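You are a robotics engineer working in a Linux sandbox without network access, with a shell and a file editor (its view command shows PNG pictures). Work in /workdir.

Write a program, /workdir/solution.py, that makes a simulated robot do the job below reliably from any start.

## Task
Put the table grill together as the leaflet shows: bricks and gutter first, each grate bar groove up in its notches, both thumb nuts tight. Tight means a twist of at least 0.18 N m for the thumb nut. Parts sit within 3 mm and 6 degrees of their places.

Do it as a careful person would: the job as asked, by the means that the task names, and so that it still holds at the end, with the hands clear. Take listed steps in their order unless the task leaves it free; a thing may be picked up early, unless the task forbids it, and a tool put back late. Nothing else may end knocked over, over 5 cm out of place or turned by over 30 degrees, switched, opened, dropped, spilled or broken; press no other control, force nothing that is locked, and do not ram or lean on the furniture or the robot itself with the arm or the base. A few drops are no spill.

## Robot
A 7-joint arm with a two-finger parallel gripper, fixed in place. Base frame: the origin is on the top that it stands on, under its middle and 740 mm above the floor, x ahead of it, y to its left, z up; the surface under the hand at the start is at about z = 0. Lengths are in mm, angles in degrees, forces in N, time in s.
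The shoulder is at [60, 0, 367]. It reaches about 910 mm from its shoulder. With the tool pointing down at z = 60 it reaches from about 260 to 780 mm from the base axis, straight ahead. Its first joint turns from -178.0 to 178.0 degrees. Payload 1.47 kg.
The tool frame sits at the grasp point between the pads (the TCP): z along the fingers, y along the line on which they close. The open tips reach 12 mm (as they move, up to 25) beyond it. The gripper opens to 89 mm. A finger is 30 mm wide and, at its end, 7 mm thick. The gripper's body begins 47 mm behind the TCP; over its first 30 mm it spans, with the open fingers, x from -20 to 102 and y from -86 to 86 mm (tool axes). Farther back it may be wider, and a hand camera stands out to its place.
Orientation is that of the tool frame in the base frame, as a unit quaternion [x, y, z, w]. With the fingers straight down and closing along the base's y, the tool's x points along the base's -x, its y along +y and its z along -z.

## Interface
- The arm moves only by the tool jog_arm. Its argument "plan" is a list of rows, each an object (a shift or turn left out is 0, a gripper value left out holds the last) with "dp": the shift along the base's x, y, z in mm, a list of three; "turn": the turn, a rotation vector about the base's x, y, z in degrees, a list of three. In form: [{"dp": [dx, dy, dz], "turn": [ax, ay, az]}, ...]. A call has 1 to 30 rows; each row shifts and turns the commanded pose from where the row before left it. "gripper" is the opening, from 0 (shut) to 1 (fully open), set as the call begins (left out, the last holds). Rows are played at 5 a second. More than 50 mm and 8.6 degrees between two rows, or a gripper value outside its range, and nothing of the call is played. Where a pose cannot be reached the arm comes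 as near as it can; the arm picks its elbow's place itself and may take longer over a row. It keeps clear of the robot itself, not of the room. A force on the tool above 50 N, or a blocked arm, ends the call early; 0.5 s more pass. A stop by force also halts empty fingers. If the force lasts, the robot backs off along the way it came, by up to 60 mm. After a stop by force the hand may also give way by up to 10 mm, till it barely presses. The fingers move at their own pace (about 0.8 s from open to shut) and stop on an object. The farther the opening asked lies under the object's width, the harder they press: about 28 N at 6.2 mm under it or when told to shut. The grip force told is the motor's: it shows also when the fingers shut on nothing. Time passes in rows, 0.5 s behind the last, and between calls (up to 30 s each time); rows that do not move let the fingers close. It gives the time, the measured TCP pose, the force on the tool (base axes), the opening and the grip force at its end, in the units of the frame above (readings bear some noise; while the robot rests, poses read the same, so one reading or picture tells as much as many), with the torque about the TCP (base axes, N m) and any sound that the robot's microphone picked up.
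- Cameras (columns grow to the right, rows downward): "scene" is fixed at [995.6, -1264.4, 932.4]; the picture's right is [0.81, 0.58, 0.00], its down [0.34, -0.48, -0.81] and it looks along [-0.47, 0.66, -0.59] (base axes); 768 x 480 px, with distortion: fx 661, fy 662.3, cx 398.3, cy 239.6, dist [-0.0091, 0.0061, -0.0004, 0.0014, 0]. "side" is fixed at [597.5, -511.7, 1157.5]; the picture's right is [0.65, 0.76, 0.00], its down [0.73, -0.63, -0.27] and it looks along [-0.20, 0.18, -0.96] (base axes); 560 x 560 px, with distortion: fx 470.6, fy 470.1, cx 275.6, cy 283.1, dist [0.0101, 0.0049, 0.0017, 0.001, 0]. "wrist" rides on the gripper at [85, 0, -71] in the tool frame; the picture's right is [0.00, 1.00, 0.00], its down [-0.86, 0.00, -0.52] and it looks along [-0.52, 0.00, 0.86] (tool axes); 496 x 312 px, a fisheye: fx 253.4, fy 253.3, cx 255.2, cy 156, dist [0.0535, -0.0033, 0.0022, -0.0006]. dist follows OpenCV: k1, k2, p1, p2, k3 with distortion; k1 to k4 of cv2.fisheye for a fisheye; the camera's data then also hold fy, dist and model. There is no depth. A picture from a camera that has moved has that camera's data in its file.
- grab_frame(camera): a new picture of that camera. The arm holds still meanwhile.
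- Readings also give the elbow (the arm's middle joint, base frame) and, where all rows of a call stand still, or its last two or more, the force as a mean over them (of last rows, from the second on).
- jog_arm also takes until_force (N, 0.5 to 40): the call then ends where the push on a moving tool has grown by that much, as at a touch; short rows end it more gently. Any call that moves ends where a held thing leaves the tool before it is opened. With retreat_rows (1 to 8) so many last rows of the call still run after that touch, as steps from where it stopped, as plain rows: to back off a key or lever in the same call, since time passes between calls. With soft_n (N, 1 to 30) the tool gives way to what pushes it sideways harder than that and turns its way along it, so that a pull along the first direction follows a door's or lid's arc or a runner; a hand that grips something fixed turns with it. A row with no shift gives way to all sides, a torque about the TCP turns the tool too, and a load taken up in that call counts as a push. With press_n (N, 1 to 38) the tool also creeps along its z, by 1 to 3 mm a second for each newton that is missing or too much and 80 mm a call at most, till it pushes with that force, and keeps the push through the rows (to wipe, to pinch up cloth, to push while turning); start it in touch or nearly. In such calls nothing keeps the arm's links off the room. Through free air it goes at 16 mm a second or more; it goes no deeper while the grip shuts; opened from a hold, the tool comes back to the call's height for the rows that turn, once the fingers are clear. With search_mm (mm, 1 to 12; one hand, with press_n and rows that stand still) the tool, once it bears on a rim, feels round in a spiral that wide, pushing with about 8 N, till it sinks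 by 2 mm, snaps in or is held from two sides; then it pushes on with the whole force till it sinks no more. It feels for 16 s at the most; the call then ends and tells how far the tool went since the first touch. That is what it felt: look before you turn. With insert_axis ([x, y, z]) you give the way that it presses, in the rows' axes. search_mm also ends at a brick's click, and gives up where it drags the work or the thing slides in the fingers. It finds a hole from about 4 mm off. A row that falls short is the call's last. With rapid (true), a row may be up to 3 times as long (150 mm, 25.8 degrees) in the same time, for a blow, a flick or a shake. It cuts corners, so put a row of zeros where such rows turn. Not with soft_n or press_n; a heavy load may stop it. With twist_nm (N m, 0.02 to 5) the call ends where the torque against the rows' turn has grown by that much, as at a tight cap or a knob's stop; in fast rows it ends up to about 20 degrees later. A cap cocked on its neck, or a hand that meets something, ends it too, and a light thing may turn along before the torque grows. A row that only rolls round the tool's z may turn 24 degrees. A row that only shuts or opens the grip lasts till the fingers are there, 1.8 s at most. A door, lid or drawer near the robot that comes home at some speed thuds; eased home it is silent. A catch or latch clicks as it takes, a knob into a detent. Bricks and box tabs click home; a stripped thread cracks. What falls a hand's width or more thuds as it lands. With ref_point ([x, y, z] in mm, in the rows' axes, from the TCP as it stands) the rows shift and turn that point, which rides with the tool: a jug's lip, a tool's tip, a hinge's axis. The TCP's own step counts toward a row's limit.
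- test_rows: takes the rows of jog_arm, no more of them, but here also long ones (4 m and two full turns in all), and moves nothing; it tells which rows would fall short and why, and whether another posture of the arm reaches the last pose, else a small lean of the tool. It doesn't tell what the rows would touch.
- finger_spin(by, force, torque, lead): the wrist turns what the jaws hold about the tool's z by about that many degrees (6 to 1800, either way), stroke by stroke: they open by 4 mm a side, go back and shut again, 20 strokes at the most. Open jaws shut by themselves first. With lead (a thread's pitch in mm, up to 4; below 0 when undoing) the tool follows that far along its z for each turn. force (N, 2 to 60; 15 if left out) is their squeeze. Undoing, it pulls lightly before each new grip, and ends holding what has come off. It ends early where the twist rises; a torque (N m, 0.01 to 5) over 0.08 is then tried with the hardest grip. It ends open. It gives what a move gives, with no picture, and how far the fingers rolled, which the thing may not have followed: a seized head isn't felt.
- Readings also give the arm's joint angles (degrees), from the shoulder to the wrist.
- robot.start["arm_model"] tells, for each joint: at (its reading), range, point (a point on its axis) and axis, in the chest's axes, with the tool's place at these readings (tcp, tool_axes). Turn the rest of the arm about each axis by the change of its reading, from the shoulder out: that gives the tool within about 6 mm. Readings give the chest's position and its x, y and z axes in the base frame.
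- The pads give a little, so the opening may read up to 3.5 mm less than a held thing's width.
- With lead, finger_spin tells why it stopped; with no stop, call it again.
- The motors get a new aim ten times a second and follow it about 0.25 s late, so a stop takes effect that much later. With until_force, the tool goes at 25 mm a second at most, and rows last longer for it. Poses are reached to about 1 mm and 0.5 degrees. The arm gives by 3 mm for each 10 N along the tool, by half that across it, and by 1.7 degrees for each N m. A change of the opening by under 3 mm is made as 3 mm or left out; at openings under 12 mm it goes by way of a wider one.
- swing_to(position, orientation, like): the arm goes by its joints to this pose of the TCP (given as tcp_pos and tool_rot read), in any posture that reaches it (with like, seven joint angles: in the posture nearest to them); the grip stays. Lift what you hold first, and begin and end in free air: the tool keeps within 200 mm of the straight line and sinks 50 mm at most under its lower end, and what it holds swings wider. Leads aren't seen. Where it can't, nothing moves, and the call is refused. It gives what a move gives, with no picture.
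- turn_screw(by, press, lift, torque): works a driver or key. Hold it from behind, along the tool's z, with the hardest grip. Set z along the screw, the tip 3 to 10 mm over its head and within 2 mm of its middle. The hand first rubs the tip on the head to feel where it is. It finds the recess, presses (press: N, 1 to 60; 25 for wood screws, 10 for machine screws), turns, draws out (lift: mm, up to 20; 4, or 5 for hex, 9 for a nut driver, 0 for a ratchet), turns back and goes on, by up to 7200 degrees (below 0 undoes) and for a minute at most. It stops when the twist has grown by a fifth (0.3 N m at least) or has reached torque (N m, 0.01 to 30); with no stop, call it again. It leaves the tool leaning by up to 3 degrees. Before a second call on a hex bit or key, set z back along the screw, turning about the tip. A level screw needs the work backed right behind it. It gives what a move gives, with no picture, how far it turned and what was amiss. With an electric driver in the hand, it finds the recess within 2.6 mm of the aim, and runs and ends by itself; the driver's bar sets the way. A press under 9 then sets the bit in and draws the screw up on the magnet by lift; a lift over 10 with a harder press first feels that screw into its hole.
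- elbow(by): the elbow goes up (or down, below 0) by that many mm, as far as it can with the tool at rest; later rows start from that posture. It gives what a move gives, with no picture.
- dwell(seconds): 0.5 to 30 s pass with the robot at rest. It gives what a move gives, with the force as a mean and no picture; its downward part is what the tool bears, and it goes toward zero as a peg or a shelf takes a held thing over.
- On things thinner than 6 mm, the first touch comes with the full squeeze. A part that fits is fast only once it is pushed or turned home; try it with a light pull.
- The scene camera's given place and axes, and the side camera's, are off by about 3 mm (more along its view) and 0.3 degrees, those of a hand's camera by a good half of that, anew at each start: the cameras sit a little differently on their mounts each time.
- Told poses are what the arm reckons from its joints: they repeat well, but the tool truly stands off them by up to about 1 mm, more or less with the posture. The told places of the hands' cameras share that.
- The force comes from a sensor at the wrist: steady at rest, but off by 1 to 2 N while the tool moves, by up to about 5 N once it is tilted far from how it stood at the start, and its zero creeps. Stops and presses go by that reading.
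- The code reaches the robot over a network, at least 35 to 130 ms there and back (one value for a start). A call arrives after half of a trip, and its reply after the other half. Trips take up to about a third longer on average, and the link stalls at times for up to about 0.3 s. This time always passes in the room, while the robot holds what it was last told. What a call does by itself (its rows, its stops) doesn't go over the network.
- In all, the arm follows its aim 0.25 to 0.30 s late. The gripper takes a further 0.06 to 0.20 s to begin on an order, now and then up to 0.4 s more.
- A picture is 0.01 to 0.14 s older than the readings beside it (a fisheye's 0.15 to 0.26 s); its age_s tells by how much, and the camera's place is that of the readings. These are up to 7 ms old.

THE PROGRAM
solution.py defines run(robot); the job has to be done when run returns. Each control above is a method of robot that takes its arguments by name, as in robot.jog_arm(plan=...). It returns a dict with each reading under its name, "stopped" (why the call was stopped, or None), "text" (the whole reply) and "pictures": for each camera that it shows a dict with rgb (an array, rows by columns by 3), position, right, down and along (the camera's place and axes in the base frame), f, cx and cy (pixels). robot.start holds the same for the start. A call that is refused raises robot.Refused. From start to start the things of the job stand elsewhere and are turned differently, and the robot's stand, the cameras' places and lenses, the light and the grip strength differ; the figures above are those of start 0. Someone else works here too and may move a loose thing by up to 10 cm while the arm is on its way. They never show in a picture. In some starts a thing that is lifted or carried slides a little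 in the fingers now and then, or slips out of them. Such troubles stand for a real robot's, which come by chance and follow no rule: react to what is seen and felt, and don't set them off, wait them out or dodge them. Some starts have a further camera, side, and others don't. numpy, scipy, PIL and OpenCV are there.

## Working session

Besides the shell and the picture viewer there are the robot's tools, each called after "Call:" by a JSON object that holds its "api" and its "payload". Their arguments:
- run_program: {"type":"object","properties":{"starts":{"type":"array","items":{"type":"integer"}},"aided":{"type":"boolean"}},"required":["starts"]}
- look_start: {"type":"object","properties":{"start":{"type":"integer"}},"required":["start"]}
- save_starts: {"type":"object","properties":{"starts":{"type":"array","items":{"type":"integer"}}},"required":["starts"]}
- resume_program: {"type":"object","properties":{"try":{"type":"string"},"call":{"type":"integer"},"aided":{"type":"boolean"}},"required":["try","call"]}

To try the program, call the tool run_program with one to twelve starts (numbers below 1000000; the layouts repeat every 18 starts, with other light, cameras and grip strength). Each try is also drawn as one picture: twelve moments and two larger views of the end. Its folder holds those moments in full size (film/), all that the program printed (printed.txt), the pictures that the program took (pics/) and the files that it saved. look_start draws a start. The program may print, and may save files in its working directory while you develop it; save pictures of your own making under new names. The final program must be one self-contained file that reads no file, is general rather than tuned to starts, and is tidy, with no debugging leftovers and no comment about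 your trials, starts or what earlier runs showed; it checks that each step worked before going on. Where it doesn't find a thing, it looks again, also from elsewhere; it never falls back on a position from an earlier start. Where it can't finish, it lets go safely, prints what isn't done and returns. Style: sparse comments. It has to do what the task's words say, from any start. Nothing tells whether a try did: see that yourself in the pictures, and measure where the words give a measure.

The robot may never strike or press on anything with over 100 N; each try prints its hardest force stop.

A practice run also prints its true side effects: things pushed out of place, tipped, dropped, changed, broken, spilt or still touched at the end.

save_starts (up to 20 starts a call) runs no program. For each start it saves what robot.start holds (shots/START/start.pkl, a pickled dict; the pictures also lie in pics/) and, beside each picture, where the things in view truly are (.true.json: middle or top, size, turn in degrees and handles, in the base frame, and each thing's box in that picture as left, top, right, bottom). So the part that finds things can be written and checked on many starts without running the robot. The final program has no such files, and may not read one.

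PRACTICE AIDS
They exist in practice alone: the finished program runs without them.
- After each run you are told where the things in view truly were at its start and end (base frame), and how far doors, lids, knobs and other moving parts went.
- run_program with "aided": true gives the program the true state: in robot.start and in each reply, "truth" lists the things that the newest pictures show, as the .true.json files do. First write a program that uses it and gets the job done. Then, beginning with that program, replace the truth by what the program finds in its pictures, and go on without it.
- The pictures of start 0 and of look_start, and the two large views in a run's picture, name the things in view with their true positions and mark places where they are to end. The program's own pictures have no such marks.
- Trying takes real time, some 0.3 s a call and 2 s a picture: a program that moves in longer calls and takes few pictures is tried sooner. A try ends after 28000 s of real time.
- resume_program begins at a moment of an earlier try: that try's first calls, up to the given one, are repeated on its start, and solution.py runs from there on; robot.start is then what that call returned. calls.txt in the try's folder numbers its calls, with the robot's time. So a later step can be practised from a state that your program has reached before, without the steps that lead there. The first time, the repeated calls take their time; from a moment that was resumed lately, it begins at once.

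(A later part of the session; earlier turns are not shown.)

Call:
{"api": "run_program", "payload": {"starts": [30,31,32,33,36,37], "aided": true}}

```text
start 30: the program ran to its end; ended at 749 s after 493 calls; force stops 0; side effects: tg grip1 on the floor; tg nut1 on the floor; tg brick2 was dropped, not set down; tg rail1 was dropped, not set down; tg bar4 was dropped, not set down; tg bar1 was dropped, not set down; picture: runs/028_start30/film.png
truly, at the start (base frame, mm): grill firebox middle [267.0, -361.0, 58.0], turned 101.0 degrees; firebrick middle [468.0, -519.0, 11.0], turned 177.0 degrees; firebrick middle [474.0, -428.0, 11.0], turned -179.0 degrees; firebrick middle [469.0, -335.0, 11.0], turned -172.0 degrees; fat gutter middle [243.0, 25.0, 11.0], turned 179.0 degrees; notched rail middle [309.0, -122.0, 20.0], turned 174.0 degrees; notched rail middle [314.0, -77.0, 20.0], turned 174.0 degrees; wind shield middle [319.0, -32.0, 50.0], turned 174.0 degrees; grate bar middle [399.0, -674.0, 18.0], turned -175.0 degrees; grate bar middle [364.0, -677.0, 18.0], turned -175.0 degrees; grate bar middle [328.0, -680.0, 18.0], turned -175.0 degrees; grate bar middle [292.0, -683.0, 18.0], turned -175.0 degrees; grate bar middle [256.0, -686.0, 18.0], turned -175.0 degrees; grate bar middle [220.0, -689.0, 18.0], turned -175.0 degrees; grate bar middle [184.0, -692.0, 18.0], turned -175.0 degrees; grate bar middle [148.0, -695.0, 18.0], turned -175.0 degrees
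truly, at the end (base frame, mm): grill firebox middle [267.0, -361.0, 58.0], turned 101.0 degrees; firebrick middle [303.0, -408.0, 44.0], turned -89.0 degrees; firebrick middle [477.0, -433.0, 11.0], turned 174.0 degrees; firebrick middle [448.0, -325.0, 11.0], turned -172.0 degrees; fat gutter middle [470.0, -77.0, 25.0], turned 169.0 degrees; notched rail middle [305.0, -124.0, 32.0], turned 171.0 degrees; notched rail middle [332.0, -79.0, 20.0], turned 173.0 degrees; wind shield middle [308.0, 8.0, 19.0], turned 173.0 degrees; grate bar middle [408.0, -621.0, 20.0], turned -86.0 degrees; grate bar middle [378.0, -598.0, 21.0], turned -160.0 degrees; grate bar middle [286.0, -461.0, 62.0], turned 107.0 degrees; grate bar middle [311.0, -629.0, 20.0], turned -86.0 degrees; grate bar middle [334.0, -617.0, 20.0], turned -137.0 degrees; grate bar middle [260.0, -605.0, 19.0], turned 95.0 degrees; grate bar middle [284.0, -410.0, 74.0], turned -105.0 degrees; grate bar middle [132.0, -642.0, 20.0], turned 95.0 degrees

start 31: the program ran to its end; ended at 102 s after 61 calls; force stops 0; side effects: none; picture: runs/028_start31/film.png
truly, at the start (base frame, mm): grill firebox middle [274.0, -320.0, 58.0], turned 89.0 degrees; firebrick middle [462.0, -479.0, 11.0], turned -173.0 degrees; firebrick middle [486.0, -388.0, 11.0], turned 174.0 degrees; firebrick middle [470.0, -287.0, 11.0], turned -169.0 degrees; fat gutter middle [274.0, 118.0, 11.0], turned 178.0 degrees; notched rail middle [320.0, -79.0, 20.0], turned 171.0 degrees; notched rail middle [327.0, -34.0, 20.0], turned 171.0 degrees; wind shield middle [334.0, 11.0, 50.0], turned 171.0 degrees; grate bar middle [496.0, -637.0, 18.0], turned -179.0 degrees; grate bar middle [460.0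, -638.0, 18.0], turned -179.0 degrees; grate bar middle [424.0, -639.0, 18.0], turned -179.0 degrees; grate bar middle [388.0, -640.0, 18.0], turned -179.0 degrees; grate bar middle [352.0, -641.0, 18.0], turned -179.0 degrees; grate bar middle [316.0, -642.0, 18.0], turned -179.0 degrees; grate bar middle [280.0, -643.0, 18.0], turned -179.0 degrees; grate bar middle [244.0, -644.0, 18.0], turned -179.0 degrees
truly, at the end (base frame, mm): grill firebox middle [274.0, -320.0, 58.0], turned 89.0 degrees; firebrick middle [254.0, -320.0, 40.0], turned -91.0 degrees; firebrick middle [488.0, -389.0, 11.0], turned 173.0 degrees; firebrick middle [470.0, -287.0, 11.0], turned -169.0 degrees; fat gutter middle [274.0, 118.0, 11.0], turned 178.0 degrees; notched rail middle [320.0, -79.0, 20.0], turned 171.0 degrees; notched rail middle [327.0, -34.0, 20.0], turned 171.0 degrees; wind shield middle [334.0, 11.0, 50.0], turned 171.0 degrees; grate bar middle [496.0, -637.0, 18.0], turned -179.0 degrees; grate bar middle [460.0, -638.0, 18.0], turned -179.0 degrees; grate bar middle [424.0, -639.0, 18.0], turned -179.0 degrees; grate bar middle [388.0, -640.0, 18.0], turned -179.0 degrees; grate bar middle [352.0, -641.0, 18.0], turned -179.0 degrees; grate bar middle [316.0, -642.0, 18.0], turned -179.0 degrees; grate bar middle [280.0, -643.0, 18.0], turned -179.0 degrees; grate bar middle [244.0, -644.0, 18.0], turned -179.0 degrees
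 raise Lost("a part slipped out of the fingers")
<run_path>.Lost: a part slipped out of the fingers

start 32: the program ran to its end; ended at 226 s after 139 calls; force stops 0; side effects: tg brick1 was dropped, not set down; tg brick2 was dropped, not set down; tg gutter was dropped, not set down; tg rail1 was dropped, not set down; picture: runs/028_start32/film.png
truly, at the start (base frame, mm): grill firebox middle [278.0, -290.0, 58.0], turned 88.0 degrees; firebrick middle [492.0, -469.0, 11.0], turned 177.0 degrees; firebrick middle [483.0, -368.0, 11.0], turned -177.0 degrees; firebrick middle [461.0, -290.0, 11.0], turned -175.0 degrees; fat gutter middle [281.0, 89.0, 11.0], turned -179.0 degrees; notched rail middle [267.0, -59.0, 20.0], turned 177.0 degrees; notched rail middle [269.0, -14.0, 20.0], turned 177.0 degrees; wind shield middle [271.0, 32.0, 50.0], turned 177.0 degrees; grate bar middle [397.0, -586.0, 18.0], turned -176.0 degrees; grate bar middle [361.0, -588.0, 18.0], turned -176.0 degrees; grate bar middle [325.0, -591.0, 18.0], turned -176.0 degrees; grate bar middle [289.0, -593.0, 18.0], turned -176.0 degrees; grate bar middle [253.0, -596.0, 18.0], turned -176.0 degrees; grate bar middle [217.0, -598.0, 18.0], turned -176.0 degrees; grate bar middle [181.0, -601.0, 18.0], turned -176.0 degrees; grate bar middle [145.0, -603.0, 18.0], turned -176.0 degrees
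truly, at the end (base frame, mm): grill firebox middle [278.0, -290.0, 58.0], turned 88.0 degrees; firebrick middle [267.0, -333.0, 48.0], turned -129.0 degrees; firebrick middle [491.0, -358.0, 11.0], turned 165.0 degrees; firebrick middle [461.0, -290.0, 11.0], turned -175.0 degrees; fat gutter middle [476.0, -114.0, 11.0], turned 95.0 degrees; notched rail middle [305.0, -97.0, 3.0], turned 180.0 degrees; notched rail middle [269.0, -14.0, 21.0], turned 177.0 degrees; wind shield middle [271.0, 32.0, 50.0], turned 177.0 degrees; grate bar middle [397.0, -586.0, 18.0], turned -176.0 degrees; grate bar middle [361.0, -588.0, 18.0], turned -176.0 degrees; grate bar middle [325.0, -591.0, 18.0], turned -176.0 degrees; grate bar middle [289.0, -593.0, 18.0], turned -176.0 degrees; grate bar middle [253.0, -596.0, 18.0], turned -176.0 degrees; grate bar middle [217.0, -598.0, 18.0], turned -176.0 degrees; grate bar middle [181.0, -601.0, 18.0], turned -176.0 degrees; grate bar middle [145.0, -603.0, 18.0], turned -176.0 degrees

start 33: the program ran to its end; ended at 176 s after 105 calls; force stops 0; side effects: none; picture: runs/028_start33/film.png
truly, at the start (base frame, mm): grill firebox middle [255.0, -345.0, 58.0], turned 89.0 degrees; firebrick middle [458.0, -508.0, 11.0], turned 178.0 degrees; firebrick middle [491.0, -425.0, 11.0], turned -172.0 degrees; firebrick middle [436.0, -343.0, 11.0], turned 166.0 degrees; fat gutter middle [345.0, 49.0, 11.0], turned -178.0 degrees; notched rail middle [303.0, -113.0, 20.0], turned -177.0 degrees; notched rail middle [300.0, -68.0, 20.0], turned -177.0 degrees; wind shield middle [298.0, -22.0, 50.0], turned -177.0 degrees; grate bar middle [428.0, -695.0, 18.0], turned 169.0 degrees; grate bar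 middle [392.0, -688.0, 18.0], turned 169.0 degrees; grate bar middle [357.0, -681.0, 18.0], turned 169.0 degrees; grate bar middle [322.0, -674.0, 18.0], turned 169.0 degrees; grate bar middle [286.0, -667.0, 18.0], turned 169.0 degrees; grate bar middle [251.0, -661.0, 18.0], turned 169.0 degrees; grate bar middle [216.0, -654.0, 18.0], turned 169.0 degrees; grate bar middle [180.0, -647.0, 18.0], turned 169.0 degrees
truly, at the end (base frame, mm): grill firebox middle [255.0, -345.0, 58.0], turned 89.0 degrees; firebrick middle [235.0, -345.0, 40.0], turned -91.0 degrees; firebrick middle [233.0, -424.0, 40.0], turned 88.0 degrees; firebrick middle [237.0, -266.0, 40.0], turned 89.0 degrees; fat gutter middle [345.0, 59.0, 11.0], turned -178.0 degrees; notched rail middle [303.0, -113.0, 20.0], turned -177.0 degrees; notched rail middle [300.0, -68.0, 20.0], turned -177.0 degrees; wind shield middle [298.0, -22.0, 50.0], turned -177.0 degrees; grate bar middle [428.0, -695.0, 18.0], turned 169.0 degrees; grate bar middle [392.0, -688.0, 18.0], turned 169.0 degrees; grate bar middle [357.0, -681.0, 18.0], turned 169.0 degrees; grate bar middle [322.0, -674.0, 18.0], turned 169.0 degrees; grate bar middle [286.0, -667.0, 18.0], turned 169.0 degrees; grate bar middle [251.0, -661.0, 18.0], turned 169.0 degrees; grate bar middle [216.0, -654.0, 18.0], turned 169.0 degrees; grate bar middle [180.0, -647.0, 18.0], turned 169.0 degrees
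 raise Lost("a part slipped out of the fingers")
<run_path>.Lost: a part slipped out of the fingers

start 36: the program ran to its end; ended at 281 s after 159 calls; force stops 0; side effects: none; picture: runs/028_start36/film.png
truly, at the start (base frame, mm): grill firebox middle [273.0, -298.0, 58.0], turned 85.0 degrees; firebrick middle [457.0, -461.0, 11.0], turned -177.0 degrees; firebrick middle [488.0, -374.0, 11.0], turned 174.0 degrees; firebrick middle [483.0, -288.0, 11.0], turned -179.0 degrees; fat gutter middle [235.0, 107.0, 11.0], turned -177.0 degrees; notched rail middle [314.0, -58.0, 20.0], turned 176.0 degrees; notched rail middle [317.0, -13.0, 20.0], turned 176.0 degrees; wind shield middle [320.0, 32.0, 50.0], turned 176.0 degrees; grate bar middle [483.0, -606.0, 18.0], turned -175.0 degrees; grate bar middle [447.0, -610.0, 18.0], turned -175.0 degrees; grate bar middle [412.0, -613.0, 18.0], turned -175.0 degrees; grate bar middle [376.0, -616.0, 18.0], turned -175.0 degrees; grate bar middle [340.0, -620.0, 18.0], turned -175.0 degrees; grate bar middle [304.0, -623.0, 18.0], turned -175.0 degrees; grate bar middle [268.0, -626.0, 18.0], turned -175.0 degrees; grate bar middle [232.0, -630.0, 18.0], turned -175.0 degrees
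truly, at the end (base frame, mm): grill firebox middle [273.0, -298.0, 58.0], turned 85.0 degrees; firebrick middle [253.0, -297.0, 40.0], turned -96.0 degrees; firebrick middle [494.0, -364.0, 11.0], turned 150.0 degrees; firebrick middle [483.0, -290.0, 11.0], turned -177.0 degrees; fat gutter middle [399.0, -151.0, 32.0], turned 93.0 degrees; notched rail middle [351.0, -60.0, 20.0], turned 176.0 degrees; notched rail middle [317.0, -13.0, 20.0], turned 176.0 degrees; wind shield middle [321.0, 32.0, 50.0], turned 176.0 degrees; grate bar middle [483.0, -606.0, 18.0], turned -175.0 degrees; grate bar middle [447.0, -610.0, 18.0], turned -175.0 degrees; grate bar middle [412.0, -613.0, 18.0], turned -175.0 degrees; grate bar middle [376.0, -616.0, 18.0], turned -175.0 degrees; grate bar middle [340.0, -620.0, 18.0], turned -175.0 degrees; grate bar middle [304.0, -623.0, 18.0], turned -175.0 degrees; grate bar middle [268.0, -626.0, 18.0], turned -175.0 degrees; grate bar middle [232.0, -630.0, 18.0], turned -175.0 degrees

start 37: the program ran to its end; ended at 495 s after 319 calls; force stops 0; side effects: tg rail2 on the floor; tg bar3 was dropped, not set down; tg bar1 was dropped, not set down; tg bar4 was dropped, not set down; tg bar2 was dropped, not set down; tg rail2 was dropped, not set down; picture: runs/028_start37/film.png
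truly, at the start (base frame, mm): grill firebox middle [288.0, -323.0, 58.0], turned 92.0 degrees; firebrick middle [485.0, -478.0, 11.0], turned -180.0 degrees; firebrick middle [466.0, -401.0, 11.0], turned -178.0 degrees; firebrick middle [488.0, -284.0, 11.0], turned -178.0 degrees; fat gutter middle [292.0, 111.0, 11.0], turned 177.0 degrees; notched rail middle [269.0, -69.0, 20.0], turned 168.0 degrees; notched rail middle [278.0, -25.0, 20.0], turned 168.0 degrees; wind shield middle [288.0, 20.0, 50.0], turned 168.0 degrees; grate bar middle [421.0, -635.0, 18.0], turned -177.0 degrees; grate bar middle [385.0, -637.0, 18.0], turned -177.0 degrees; grate bar middle [350.0, -639.0, 18.0], turned -177.0 degrees; grate bar middle [314.0, -641.0, 18.0], turned -177.0 degrees; grate bar middle [278.0, -643.0, 18.0], turned -177.0 degrees; grate bar middle [242.0, -645.0, 18.0], turned -177.0 degrees; grate bar middle [206.0, -646.0, 18.0], turned -177.0 degrees; grate bar middle [170.0, -648.0, 18.0], turned -177.0 degrees
truly, at the end (base frame, mm): grill firebox middle [288.0, -323.0, 58.0], turned 92.0 degrees; firebrick middle [268.0, -324.0, 40.0], turned -88.0 degrees; firebrick middle [270.0, -402.0, 40.0], turned 92.0 degrees; firebrick middle [265.0, -246.0, 40.0], turned -88.0 degrees; fat gutter middle [382.0, -320.0, 57.0], turned -88.0 degrees; notched rail middle [314.0, -149.0, 90.0], turned 142.0 degrees; notched rail middle [913.0, -349.0, -737.0], turned -41.0 degrees; wind shield middle [288.0, 20.0, 50.0], turned 168.0 degrees; grate bar middle [505.0, -557.0, 8.0], turned -145.0 degrees; grate bar middle [410.0, -527.0, 17.0], turned -87.0 degrees; grate bar middle [352.0, -630.0, 18.0], turned -177.0 degrees; grate bar middle [301.0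, -630.0, 18.0], turned -179.0 degrees; grate bar middle [276.0, -643.0, 18.0], turned -179.0 degrees; grate bar middle [242.0, -645.0, 18.0], turned -177.0 degrees; grate bar middle [206.0, -646.0, 18.0], turned -177.0 degrees; grate bar middle [170.0, -648.0, 18.0], turned -177.0 degrees
```

```bash
cd /workdir && ls && wc -l src/* && cat mk.sh && cat src/a_geometry.py src/b_models.py
```

```text
ba.py
base.py
boxF.pkl
boxfit.pkl
boxfit_old.pkl
cal.pkl
cand.pkl
cand.py
cp.py
dbox.py
dev.py
dimfit.py
ed.py
geo.py
he0.npy
ih.py
ih2.py
lg.py
mk.sh
mkx.sh
mont.py
off.py
pics
pl.py
rect.py
runs
seg.py
shots
sl.pkl
sl.py
slides.py
sm.py
solution.py
src
src_old020
src_old023
src_old025
src_old027
start0
sv.py
t.py
t2.py
tr.py
up.py
v
  164 src/a_geometry.py
  223 src/b_models.py
   91 src/c_arm.py
  219 src/d_vision.py
  451 src/e_job.py
  138 src/t_debug.py
   16 src/t_survey.py
    8 src/x1.py
 1310 total
#!/bin/bash
# mk.sh upto [resume state]
cd /workdir; cat src/[a-g]_*.py src/t_debug.py > solution.py; echo "UPTO=$1; RESUME='$2'; $3" >> solution.py; python -c "import ast;ast.parse(open('solution.py').read())"
"""Assembles the table grill, guided by the wrist camera and the wrist's force sensor."""
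import functools
import itertools
from dataclasses import dataclass
from typing import Callable

import cv2
import numpy as np
from scipy.spatial.transform import Rotation

inv = np.linalg.inv
norm = np.linalg.norm


class Trouble(Exception):
    """A step cannot be done."""


class Lost(Trouble):
    """The held part has left the fingers."""


# Poses are 4 x 4 matrices, in mm and degrees.

def rigid(position, rotation):
    pose = np.eye(4)
    pose[:3, :3], pose[:3, 3] = rotation, position
    return pose


def frame(x=0.0, y=0.0, z=0.0, yaw=0.0, pitch=0.0, roll=0.0):
    return rigid((x, y, z), Rotation.from_euler("ZYX", (yaw, pitch, roll), degrees=True).as_matrix())


def downward(x, y, z, yaw, pitch=0.0, roll=0.0):
    """Tool pose with its camera side toward yaw; pitch swings the fingers to that side."""
    return frame(x, y, z, yaw, roll=180) @ frame(pitch=pitch, roll=roll)


def from_vector(vector):
    return rigid(vector[:3], Rotation.from_rotvec(vector[3:6], degrees=True).as_matrix())


def to_vector(pose):
    return np.r_[pose[:3, 3], Rotation.from_matrix(pose[:3, :3]).as_rotvec(degrees=True)]


def difference(start, end):
    """Shift and turn from one pose to another, along the base's axes."""
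    return to_vector(rigid(end[:3, 3] - start[:3, 3], end[:3, :3] @ start[:3, :3].T))


def apply(pose, points):
    return np.asarray(points, float) @ pose[:3, :3].T + pose[:3, 3]


def raised(pose, height):
    return frame(z=height) @ pose


def shift(length, bearing):
    return frame(*apply(frame(yaw=bearing), (length, 0, 0)))


def heading(pose):
    return np.degrees(np.arctan2(pose[1, 0], pose[0, 0]))


def tilt(pose):
    return np.degrees(np.arccos(np.clip(pose[2, 2], -1, 1)))


def wrap(angle):
    return (angle + 180) % 360 - 180


def cuboids(*rows, mirror=""):
    """Cuboids from rows (x0, x1, y0, y1, z0, z1), with their mirror images in the named axes."""
    boxes = np.array(rows, float).reshape(-1, 3, 2)
    for axis in map("xyz".index, mirror):
        images = boxes.copy()
        images[:, axis] = -boxes[:, axis, ::-1]
        boxes = np.unique(np.vstack([boxes, images]), axis=0)
    return boxes


def distance(points, boxes):
    """Signed distance of each point from a union of cuboids."""
    out = np.abs(points[:, None] - boxes.mean(2)) - np.diff(boxes)[..., 0] / 2
    return (norm(np.maximum(out, 0), axis=2) + np.minimum(out.max(2), 0)).min(1)


def blocked(points, eye, boxes):
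    """Which points are hidden from the eye by the cuboids."""
    rays = eye - points
    rays[np.abs(rays) < 1e-6] = 1e-6
    cuts = (boxes + (0.06, -0.06) - points[:, None, :, None]) / rays[:, None, :, None]
    enter, leave = cuts.min(3).max(2), cuts.max(3).min(2)
    return ((leave > enter) & (leave > 0) & (enter < 1)).any(1)


def line(start, end, step=2.5):
    """Rows of (point, direction) along a straight edge."""
    start, span = np.array(start, float), np.subtract(end, start)
    count = max(2, round(norm(span) / step))
    points = start + span * (np.arange(count)[:, None] + 0.5) / count
    return np.c_[points, np.tile(span / norm(span), (count, 1))]


def circle(x, z, radius, count):
    angles = np.linspace(0, 2 * np.pi, count, endpoint=False)
    cos, sin, zero = np.cos(angles), np.sin(angles), np.zeros(count)
    return np.c_[x + radius * cos, radius * sin, z + zero, -sin, cos, zero]


def outline(boxes, step=2.5):
    """Rows of (point, direction) along the convex edges of a union of cuboids."""
    rows = []
    for box, axis, (i, j) in itertools.product(boxes, range(3), itertools.product((0, 1), repeat=2)):
        if box[axis, 1] - box[axis, 0] < 5:
            continue
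        b, c = (axis + 1) % 3, (axis + 2) % 3
        ends = np.zeros((2, 3))
        ends[:, axis], ends[:, b], ends[:, c] = box[axis], box[b, i], box[c, j]
        edge = line(*ends, step)
        around = [p * np.eye(3)[b] + q * np.eye(3)[c] for p in (-0.1, 0.1) for q in (-0.1, 0.1)]
        filled = sum(distance(edge[:, :3] + shift, boxes) < 0 for shift in around)
        rows.append(edge[filled == 1])
    return np.vstack(rows)


class Shape:
    """A solid of cuboids and the edges that pictures show of it; `core` is what hides those."""

    def __init__(self, solid, edges=None, core=None):
        self.solid = solid
        self.core = solid if core is None else core
        self.edges = edges
        self.footprint = (self.core if self.core.any() else solid) * [[1], [1], [0]] + [[0, 0], [0, 0], [-99, 99]]
        self.skin = np.vstack([outline(solid, 5)[:, :3], solid.mean(2)])
        self.bounds = np.stack([solid[:, :, 0].min(0), solid[:, :, 1].max(0)], 1)[None]
        self.corners = np.array(list(itertools.product(*self.bounds[0])))

    def bottom(self, pose):
        return apply(pose, self.skin)[:, 2].min()

    def cover(self):
        """Points that lie within the shape as seen from above, and points just around it."""
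        x, y = np.meshgrid(*(np.arange(low - 10, high + 10.1, 2) for low, high in self.bounds[0, :2]))
        points = np.c_[x.ravel(), y.ravel(), np.zeros(x.size)]
        depth = distance(points, self.footprint)
        return points[depth < -0.9], points[(depth > 3.9) & (depth < 10)]


def gap(shape, pose, other, other_pose, limit=15.0):
    """Distance between two shapes, up to the limit."""
    least = limit
    for a, b, between in ((shape, other, inv(other_pose) @ pose), (other, shape, inv(pose) @ other_pose)):
        points = apply(between, a.skin)
        points = points[distance(points, b.bounds) < limit]
        if len(points):
            least = min(least, distance(points, b.solid).min())
    return least


FULL_OPENING = 88.8
STRAIGHTEST_ELBOW = 35
CAMERA_PLACE = (85, 0, -71)


def tips(opening):
    """How far the finger tips stand beyond the TCP."""
    return np.sqrt(55 ** 2 - (opening / 2 - 9) ** 2) - 29.9


@functools.cache
def hand(opening):
    y, z = opening / 2, tips(opening)
    fingers = cuboids((-15.5, 15.5, y, y + 7, z - 38, z), (-8.5, 8.5, y, y + 13.5, z - 38, z - 8),
                      (-15, 15, y + 1, y + 18, z - 53, z - 38), (-14.5, 14.5, y / 2, y + 33, z - 68, z - 50),
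                      (-7, 7, y + 26, y + 53, z - 90, z - 62), (-24, 33, -53, 53, -110, -47), mirror="y")
    rest = cuboids((-58, -30, -18, 18, -122, -80), (66, 114, -16, 16, -102, -64), (-40, 66, -45, 45, -180, -100))
    return Shape(np.vstack([fingers, rest]), core=fingers + (-1.5, 1.5))


def firebox():
    """x runs from ear to ear and y toward the back wall; the origin is on the table."""
    body = cuboids((126.3, 130, -85, 85, 26, 78), (126.3, 130, -85, -69, 78, 100), (126.3, 130, -61, 21, 78, 100),
                   (126.3, 130, 29, 85, 78, 100), (-126.3, 126.3, 81, 85, 26, 100), (-126.3, 126.3, -85, -81, 26, 74),
                   (-126.3, 126.3, -81, 81, 26, 29.5), (130, 178, -50, 50, 73, 76),
                   (-120.5, 120.5, 28.2, 30.7, 29.5, 35), (-120.5, 120.5, -30.7, -28.2, 29.5, 35),
                   (38.3, 40.9, -28.2, 28.2, 29.5, 35), (118, 120.5, -28.2, 28.2, 29.5, 35),
                   (100, 124, -132.8, -85, 43, 46), (121.2, 124, -130, -101.8, 46, 58),
                   (100, 124, -132.8, -130, 46, 58), (100, 124, -101.8, -99, 46, 58),
                   (96.5, 111.2, 90, 92.5, 62, 96), (111.2, 114.4, 85, 92.5, 62, 99.5), mirror="x")
    pegs = cuboids((161, 167, -3, 3, 76, 116), (161.5, 166.5, 32.5, 37.5, 76, 89), mirror="xy")
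    return Shape(np.vstack([body, pegs]), outline(body, 4))


def rail():
    teeth = [(x - 6, x + 6, -3, 3, 20, 29) for x in (0, 30, 60, 90)]
    solid = cuboids((-125, 125, -3, 3, 0, 14), (-135, 135, -3, 3, 14, 20), (114, 135, -3, 3, 20, 29), *teeth,
                    mirror="x")
    return Shape(solid, outline(solid))


def block(length, width, height):
    solid = cuboids((-length / 2, length / 2, -width / 2, width / 2, 0, height))
    return Shape(solid, outline(solid))


def handle():
    shape = block(110, 24, 24)
    shape.edges = np.vstack([shape.edges] + [circle(x, 24, 3.65, 10) for x in (-35, 0, 35)])
    return shape


def nut():
    solid = cuboids((-13, 13, -5, 5, 0, 16), (-5, 5, -13, 13, 0, 16), (-10.5, 10.5, -10.5, 10.5, 0, 16))
    return Shape(solid, np.vstack([circle(0, 16, 13, 32), circle(0, 16, 3.5, 12)]), core=cuboids((0, 0, 0, 0, 0, 0)))


def gutter():
    solid = cuboids((-120, 120, -13, 13, 0, 1.5), (-120, 120, 10.5, 13, 0, 22), (117.5, 120, -13, 13, 0, 22),
                    mirror="xy")
    hull = block(240, 26, 22)
    return Shape(solid, hull.edges, core=hull.solid)


def shield():
    solid = cuboids((-110, 110, -1.5, 1.5, 0, 80), (-110, 110, -4, 4, 80, 88))
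    caps = np.vstack([circle(x, 85, 4, 24) for x in (-106, 106)])
    rim = [line((-106, y, 85), (106, y, 85)) for y in (-4, 4)] + [caps[np.abs(caps[:, 0]) > 107.5]]
    return Shape(solid, np.vstack(rim), core=cuboids((-109, 109, -1.5, 1.5, 0, 80), (-107, 107, -3, 3, 80, 85)))


def bar():
    solid = cuboids((-95, 95, -8, 8, 0, 16), (-41, 41, -3, 3, -5, 0))
    core = cuboids((-95, 95, -8, 8, 0, 8), (-95, 95, 7, 8, 8, 16), mirror="y")
    edges = outline(solid[:1])
    grooves = [line((x, 0, 9), (x, y, 16), 1.5) for x in (-95, 95) for y in (-6.2, 6.2)]
    return Shape(solid, np.vstack([edges[(edges[:, 4] == 0) | (edges[:, 2] == 0)], *grooves]), core)


def ramp(value, low, high):
    return np.clip((value - low) / (high - low), 0, 1)


def creamy(red, green, blue):
    return ramp((green - blue) / (green + blue), 0.02, 0.06)


def golden(red, green, blue):
    return ramp((green - blue) / (green + blue), 0.1, 0.2)


def reddish(red, green, blue):
    return ramp((red - green) / (red + green), 0.02, 0.07) * ramp((red - blue) / (red + blue), 0, 0.04)


def dark(red, green, blue):
    return 1 - blue / 255


def silvery(red, green, blue):
    return ramp(np.abs((red - blue) / (red + blue) + 0.02), 0.11, 0.05) * ramp(red, 40, 200)


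class Grip:
    """Where the shut finger tips meet on a part. `pose` is the tool's to the part, `held` the part's to the tool.

    A grip with a `lie` is given in that frame, and is meant for a part that has fallen.
    """

    def __init__(self, width, spare, tip, yaw=0, pitch=0, roll=0, cost=0, lie=None):
        base, aside = np.eye(4) if lie is None else lie, 1.5 * np.sign(tip[1]) * (yaw == 0)
        self.pose = base @ frame(y=aside) @ downward(*tip, yaw, pitch, roll) @ frame(z=-tips(width))
        self.held = frame(z=tips(width)) @ inv(base @ downward(*tip, yaw, pitch))
        self.width, self.opening, self.release = width, min(width + spare, 88), width + min(spare, 7)
        self.cost, self.lie = cost, lie


def tugs(width, places, sides=(0,)):
    return [Grip(width, 10, (x, y, 4 + 15.5 * np.sin(np.radians(pitch))), pitch=pitch, cost=pitch / 10 + abs(x) / 40)
            for x in places for y in sides for pitch in (0, 30, 60)]


def teeth_grips():
    """Grips by which a flat rail can be taken from the table and held upright."""
    grips = []
    for yaw, pitch in itertools.product((90, -90), (25, 32, 40)):
        angle = np.radians(pitch)
        y, z = 15.5 * np.cos(angle) - 2, 20.7 + 5 * np.tan(angle) - 15.5 * np.sin(angle)
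        grips.append(Grip(72, 8, (0, y * np.sign(yaw), z), yaw, -pitch, lie=np.eye(4)))
    return grips


@dataclass(eq=False)
class Kind:
    """A sort of part. Its frame is at the middle of its underside, with x along its length."""

    name: str
    shape: Shape
    levels: tuple  # heights of the edges to search for
    colour: Callable
    merit: float  # what the search's score and the share of matching edges have to reach together
    rest: float  # height at which it waits
    seats: list  # poses in the firebox's frame
    entry: float  # it can catch from this far above its seat
    slack: float  # and is past all catches at this height
    grips: list
    tugs: list = ()  # grips for drawing it out from under something
    turns: tuple = (0, 180)
    marks: np.ndarray = None  # edges that tell which side is up
    reversible: bool = False

    @property
    def size(self):
        return self.shape.bounds[0, :, 1] * (2, 2, 1)

    def rolled(self, pose, angle):
        return pose @ frame(z=self.size[2] / 2, roll=angle) @ frame(z=-self.size[2] / 2)

    def lies(self):
        """For each way to lay it down, the frame at the middle of what is then its underside, and its size there."""
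        turns = Rotation.create_group("O").as_matrix().round()
        return [(rigid((0, 0, self.size[2] / 2), turn) @ frame(z=-size[2] / 2), size)
                for turn, size in zip(turns, self.size @ np.abs(turns))]

    def fetching_grips(self):
        grips = []
        for lie, (length, width, height) in self.lies:
            for share, pitch, (depth, spare) in itertools.product((0, -0.15, 0.15, -0.3, 0.3), (0, 20, 40),
                                                                  ((14, 16), (14, 10), (7, 10))):
                z = max(height - depth, 1.2) + 15.5 * np.sin(np.radians(pitch))
                cost = abs(share) * length / 10 + pitch / 20 + (30 - depth - spare) / 4 + (width > length)
                if width < 78:
                    grips.append(Grip(width, spare, (share * length, 0, z), pitch=pitch, cost=cost, lie=lie))
        return grips

    def tipping_grips(self):
        """Grips that hold it both lying and stood on its end."""
        return [Grip(width, spare, (12, 0, max(13.5, height - 6)), pitch=50, cost=(22 - spare) / 5, lie=lie)
                for lie, (length, width, height) in self.lies if width < 78 and length > 2 * height
                for spare in (22, 12)]


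@dataclass(eq=False)
class Part:
    kind: Kind
    pose: np.ndarray
    seat: np.ndarray = None
    held: np.ndarray = None


FIREBOX = firebox()
FIREBOX_TOP = Shape(FIREBOX.solid, FIREBOX.edges[FIREBOX.edges[:, 2] > 40])
ROBOT_FOOT = Shape(cuboids((-140, 139, -128, 140, 71, 103)))
RAIL_RACK = Shape(cuboids((-88, 88, -25, 25, -6, 14)))
BAR_RACK = Shape(cuboids((50, 70, -30, 30, -12, 0), mirror="x"))

BRICK = Kind("firebrick", block(74, 54, 22), (22,), creamy, 1.9, 0,
             [frame(x, 0, 29.5) for x in (0, -79.4, 79.4)], 5.5, 2.8,
             [Grip(54, spare, (0, 0, height), cost=(12 - spare + height - 10) / 4)
              for spare in (12, 7) for height in (10, 14.5)], tugs(54, (0, -20, -35, 20, 35)), reversible=True)
GUTTER = Kind("fat gutter", gutter(), (22,), silvery, 1.8, 0, [frame(0, -116, 46)], 12, 6,
              [Grip(2.5, 10, (0, side * 11.75, 9), roll=roll, cost=abs(roll) / 3)
               for side in (-1, 1) for roll in (0, -5, 5)], tugs(2.5, (-45, -90, 45, 90), (-11.75, 11.75)),
              marks=np.vstack([line((-117, y, 22), (117, y, 22)) for y in (-10.5, 10.5)]))
RAIL = Kind("notched rail", rail(), (29, 20), golden, 1.35, 6, [frame(0, y, 64) for y in (-65, 25)], 22, 6,
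            [Grip(72, 8, (0, 0, 21.4), yaw=90)])
BAR = Kind("grate bar", bar(), (16,), silvery, 1.6, 12, [frame(x, -20, 84, 90) for x in range(-105, 106, 30)], 9, 2.5,
           [Grip(16, 10, (0, 0, z), pitch=pitch, cost=pitch / 5) for z, pitch in ((8.5, 0), (10, 15), (12.5, 30))],
           marks=outline(cuboids((-41, 41, -3, 3, -5, 0))))
SHIELD = Kind("wind shield", shield(), (85,), silvery, 1.85, 6, [frame(0, 87.5, 65)], 35, 6,
              [Grip(8, 14, (x, 0, 70), cost=abs(x) / 4) for x in (0, -30, 30)])
HANDLE = Kind("handle", handle(), (24,), reddish, 1.9, 0, [frame(x, 0, 76, 90) for x in (-163.5, 163.5)], 40, 6,
              [Grip(24, spare, (0, 0, 9), cost=(14 - spare) / 4) for spare in (14, 7)], tugs(24, (0, -25, -45, 25, 45)),
              reversible=True)
NUT = Kind("thumb nut", nut(), (16,), creamy, 2.1, 0, [frame(x, 0, 100) for x in (-163.5, 163.5)], 16, 9,
           [Grip(25.5, spare, (0, 0, 4), cost=(13 - spare) / 4) for spare in (13, 8)], tugs(25.5, (-8, 0, 8)),
           tuple(range(0, 360, 30)), reversible=True)
LEAFLET_ORDER = (BRICK, GUTTER, RAIL, BAR, SHIELD, HANDLE, NUT)
```

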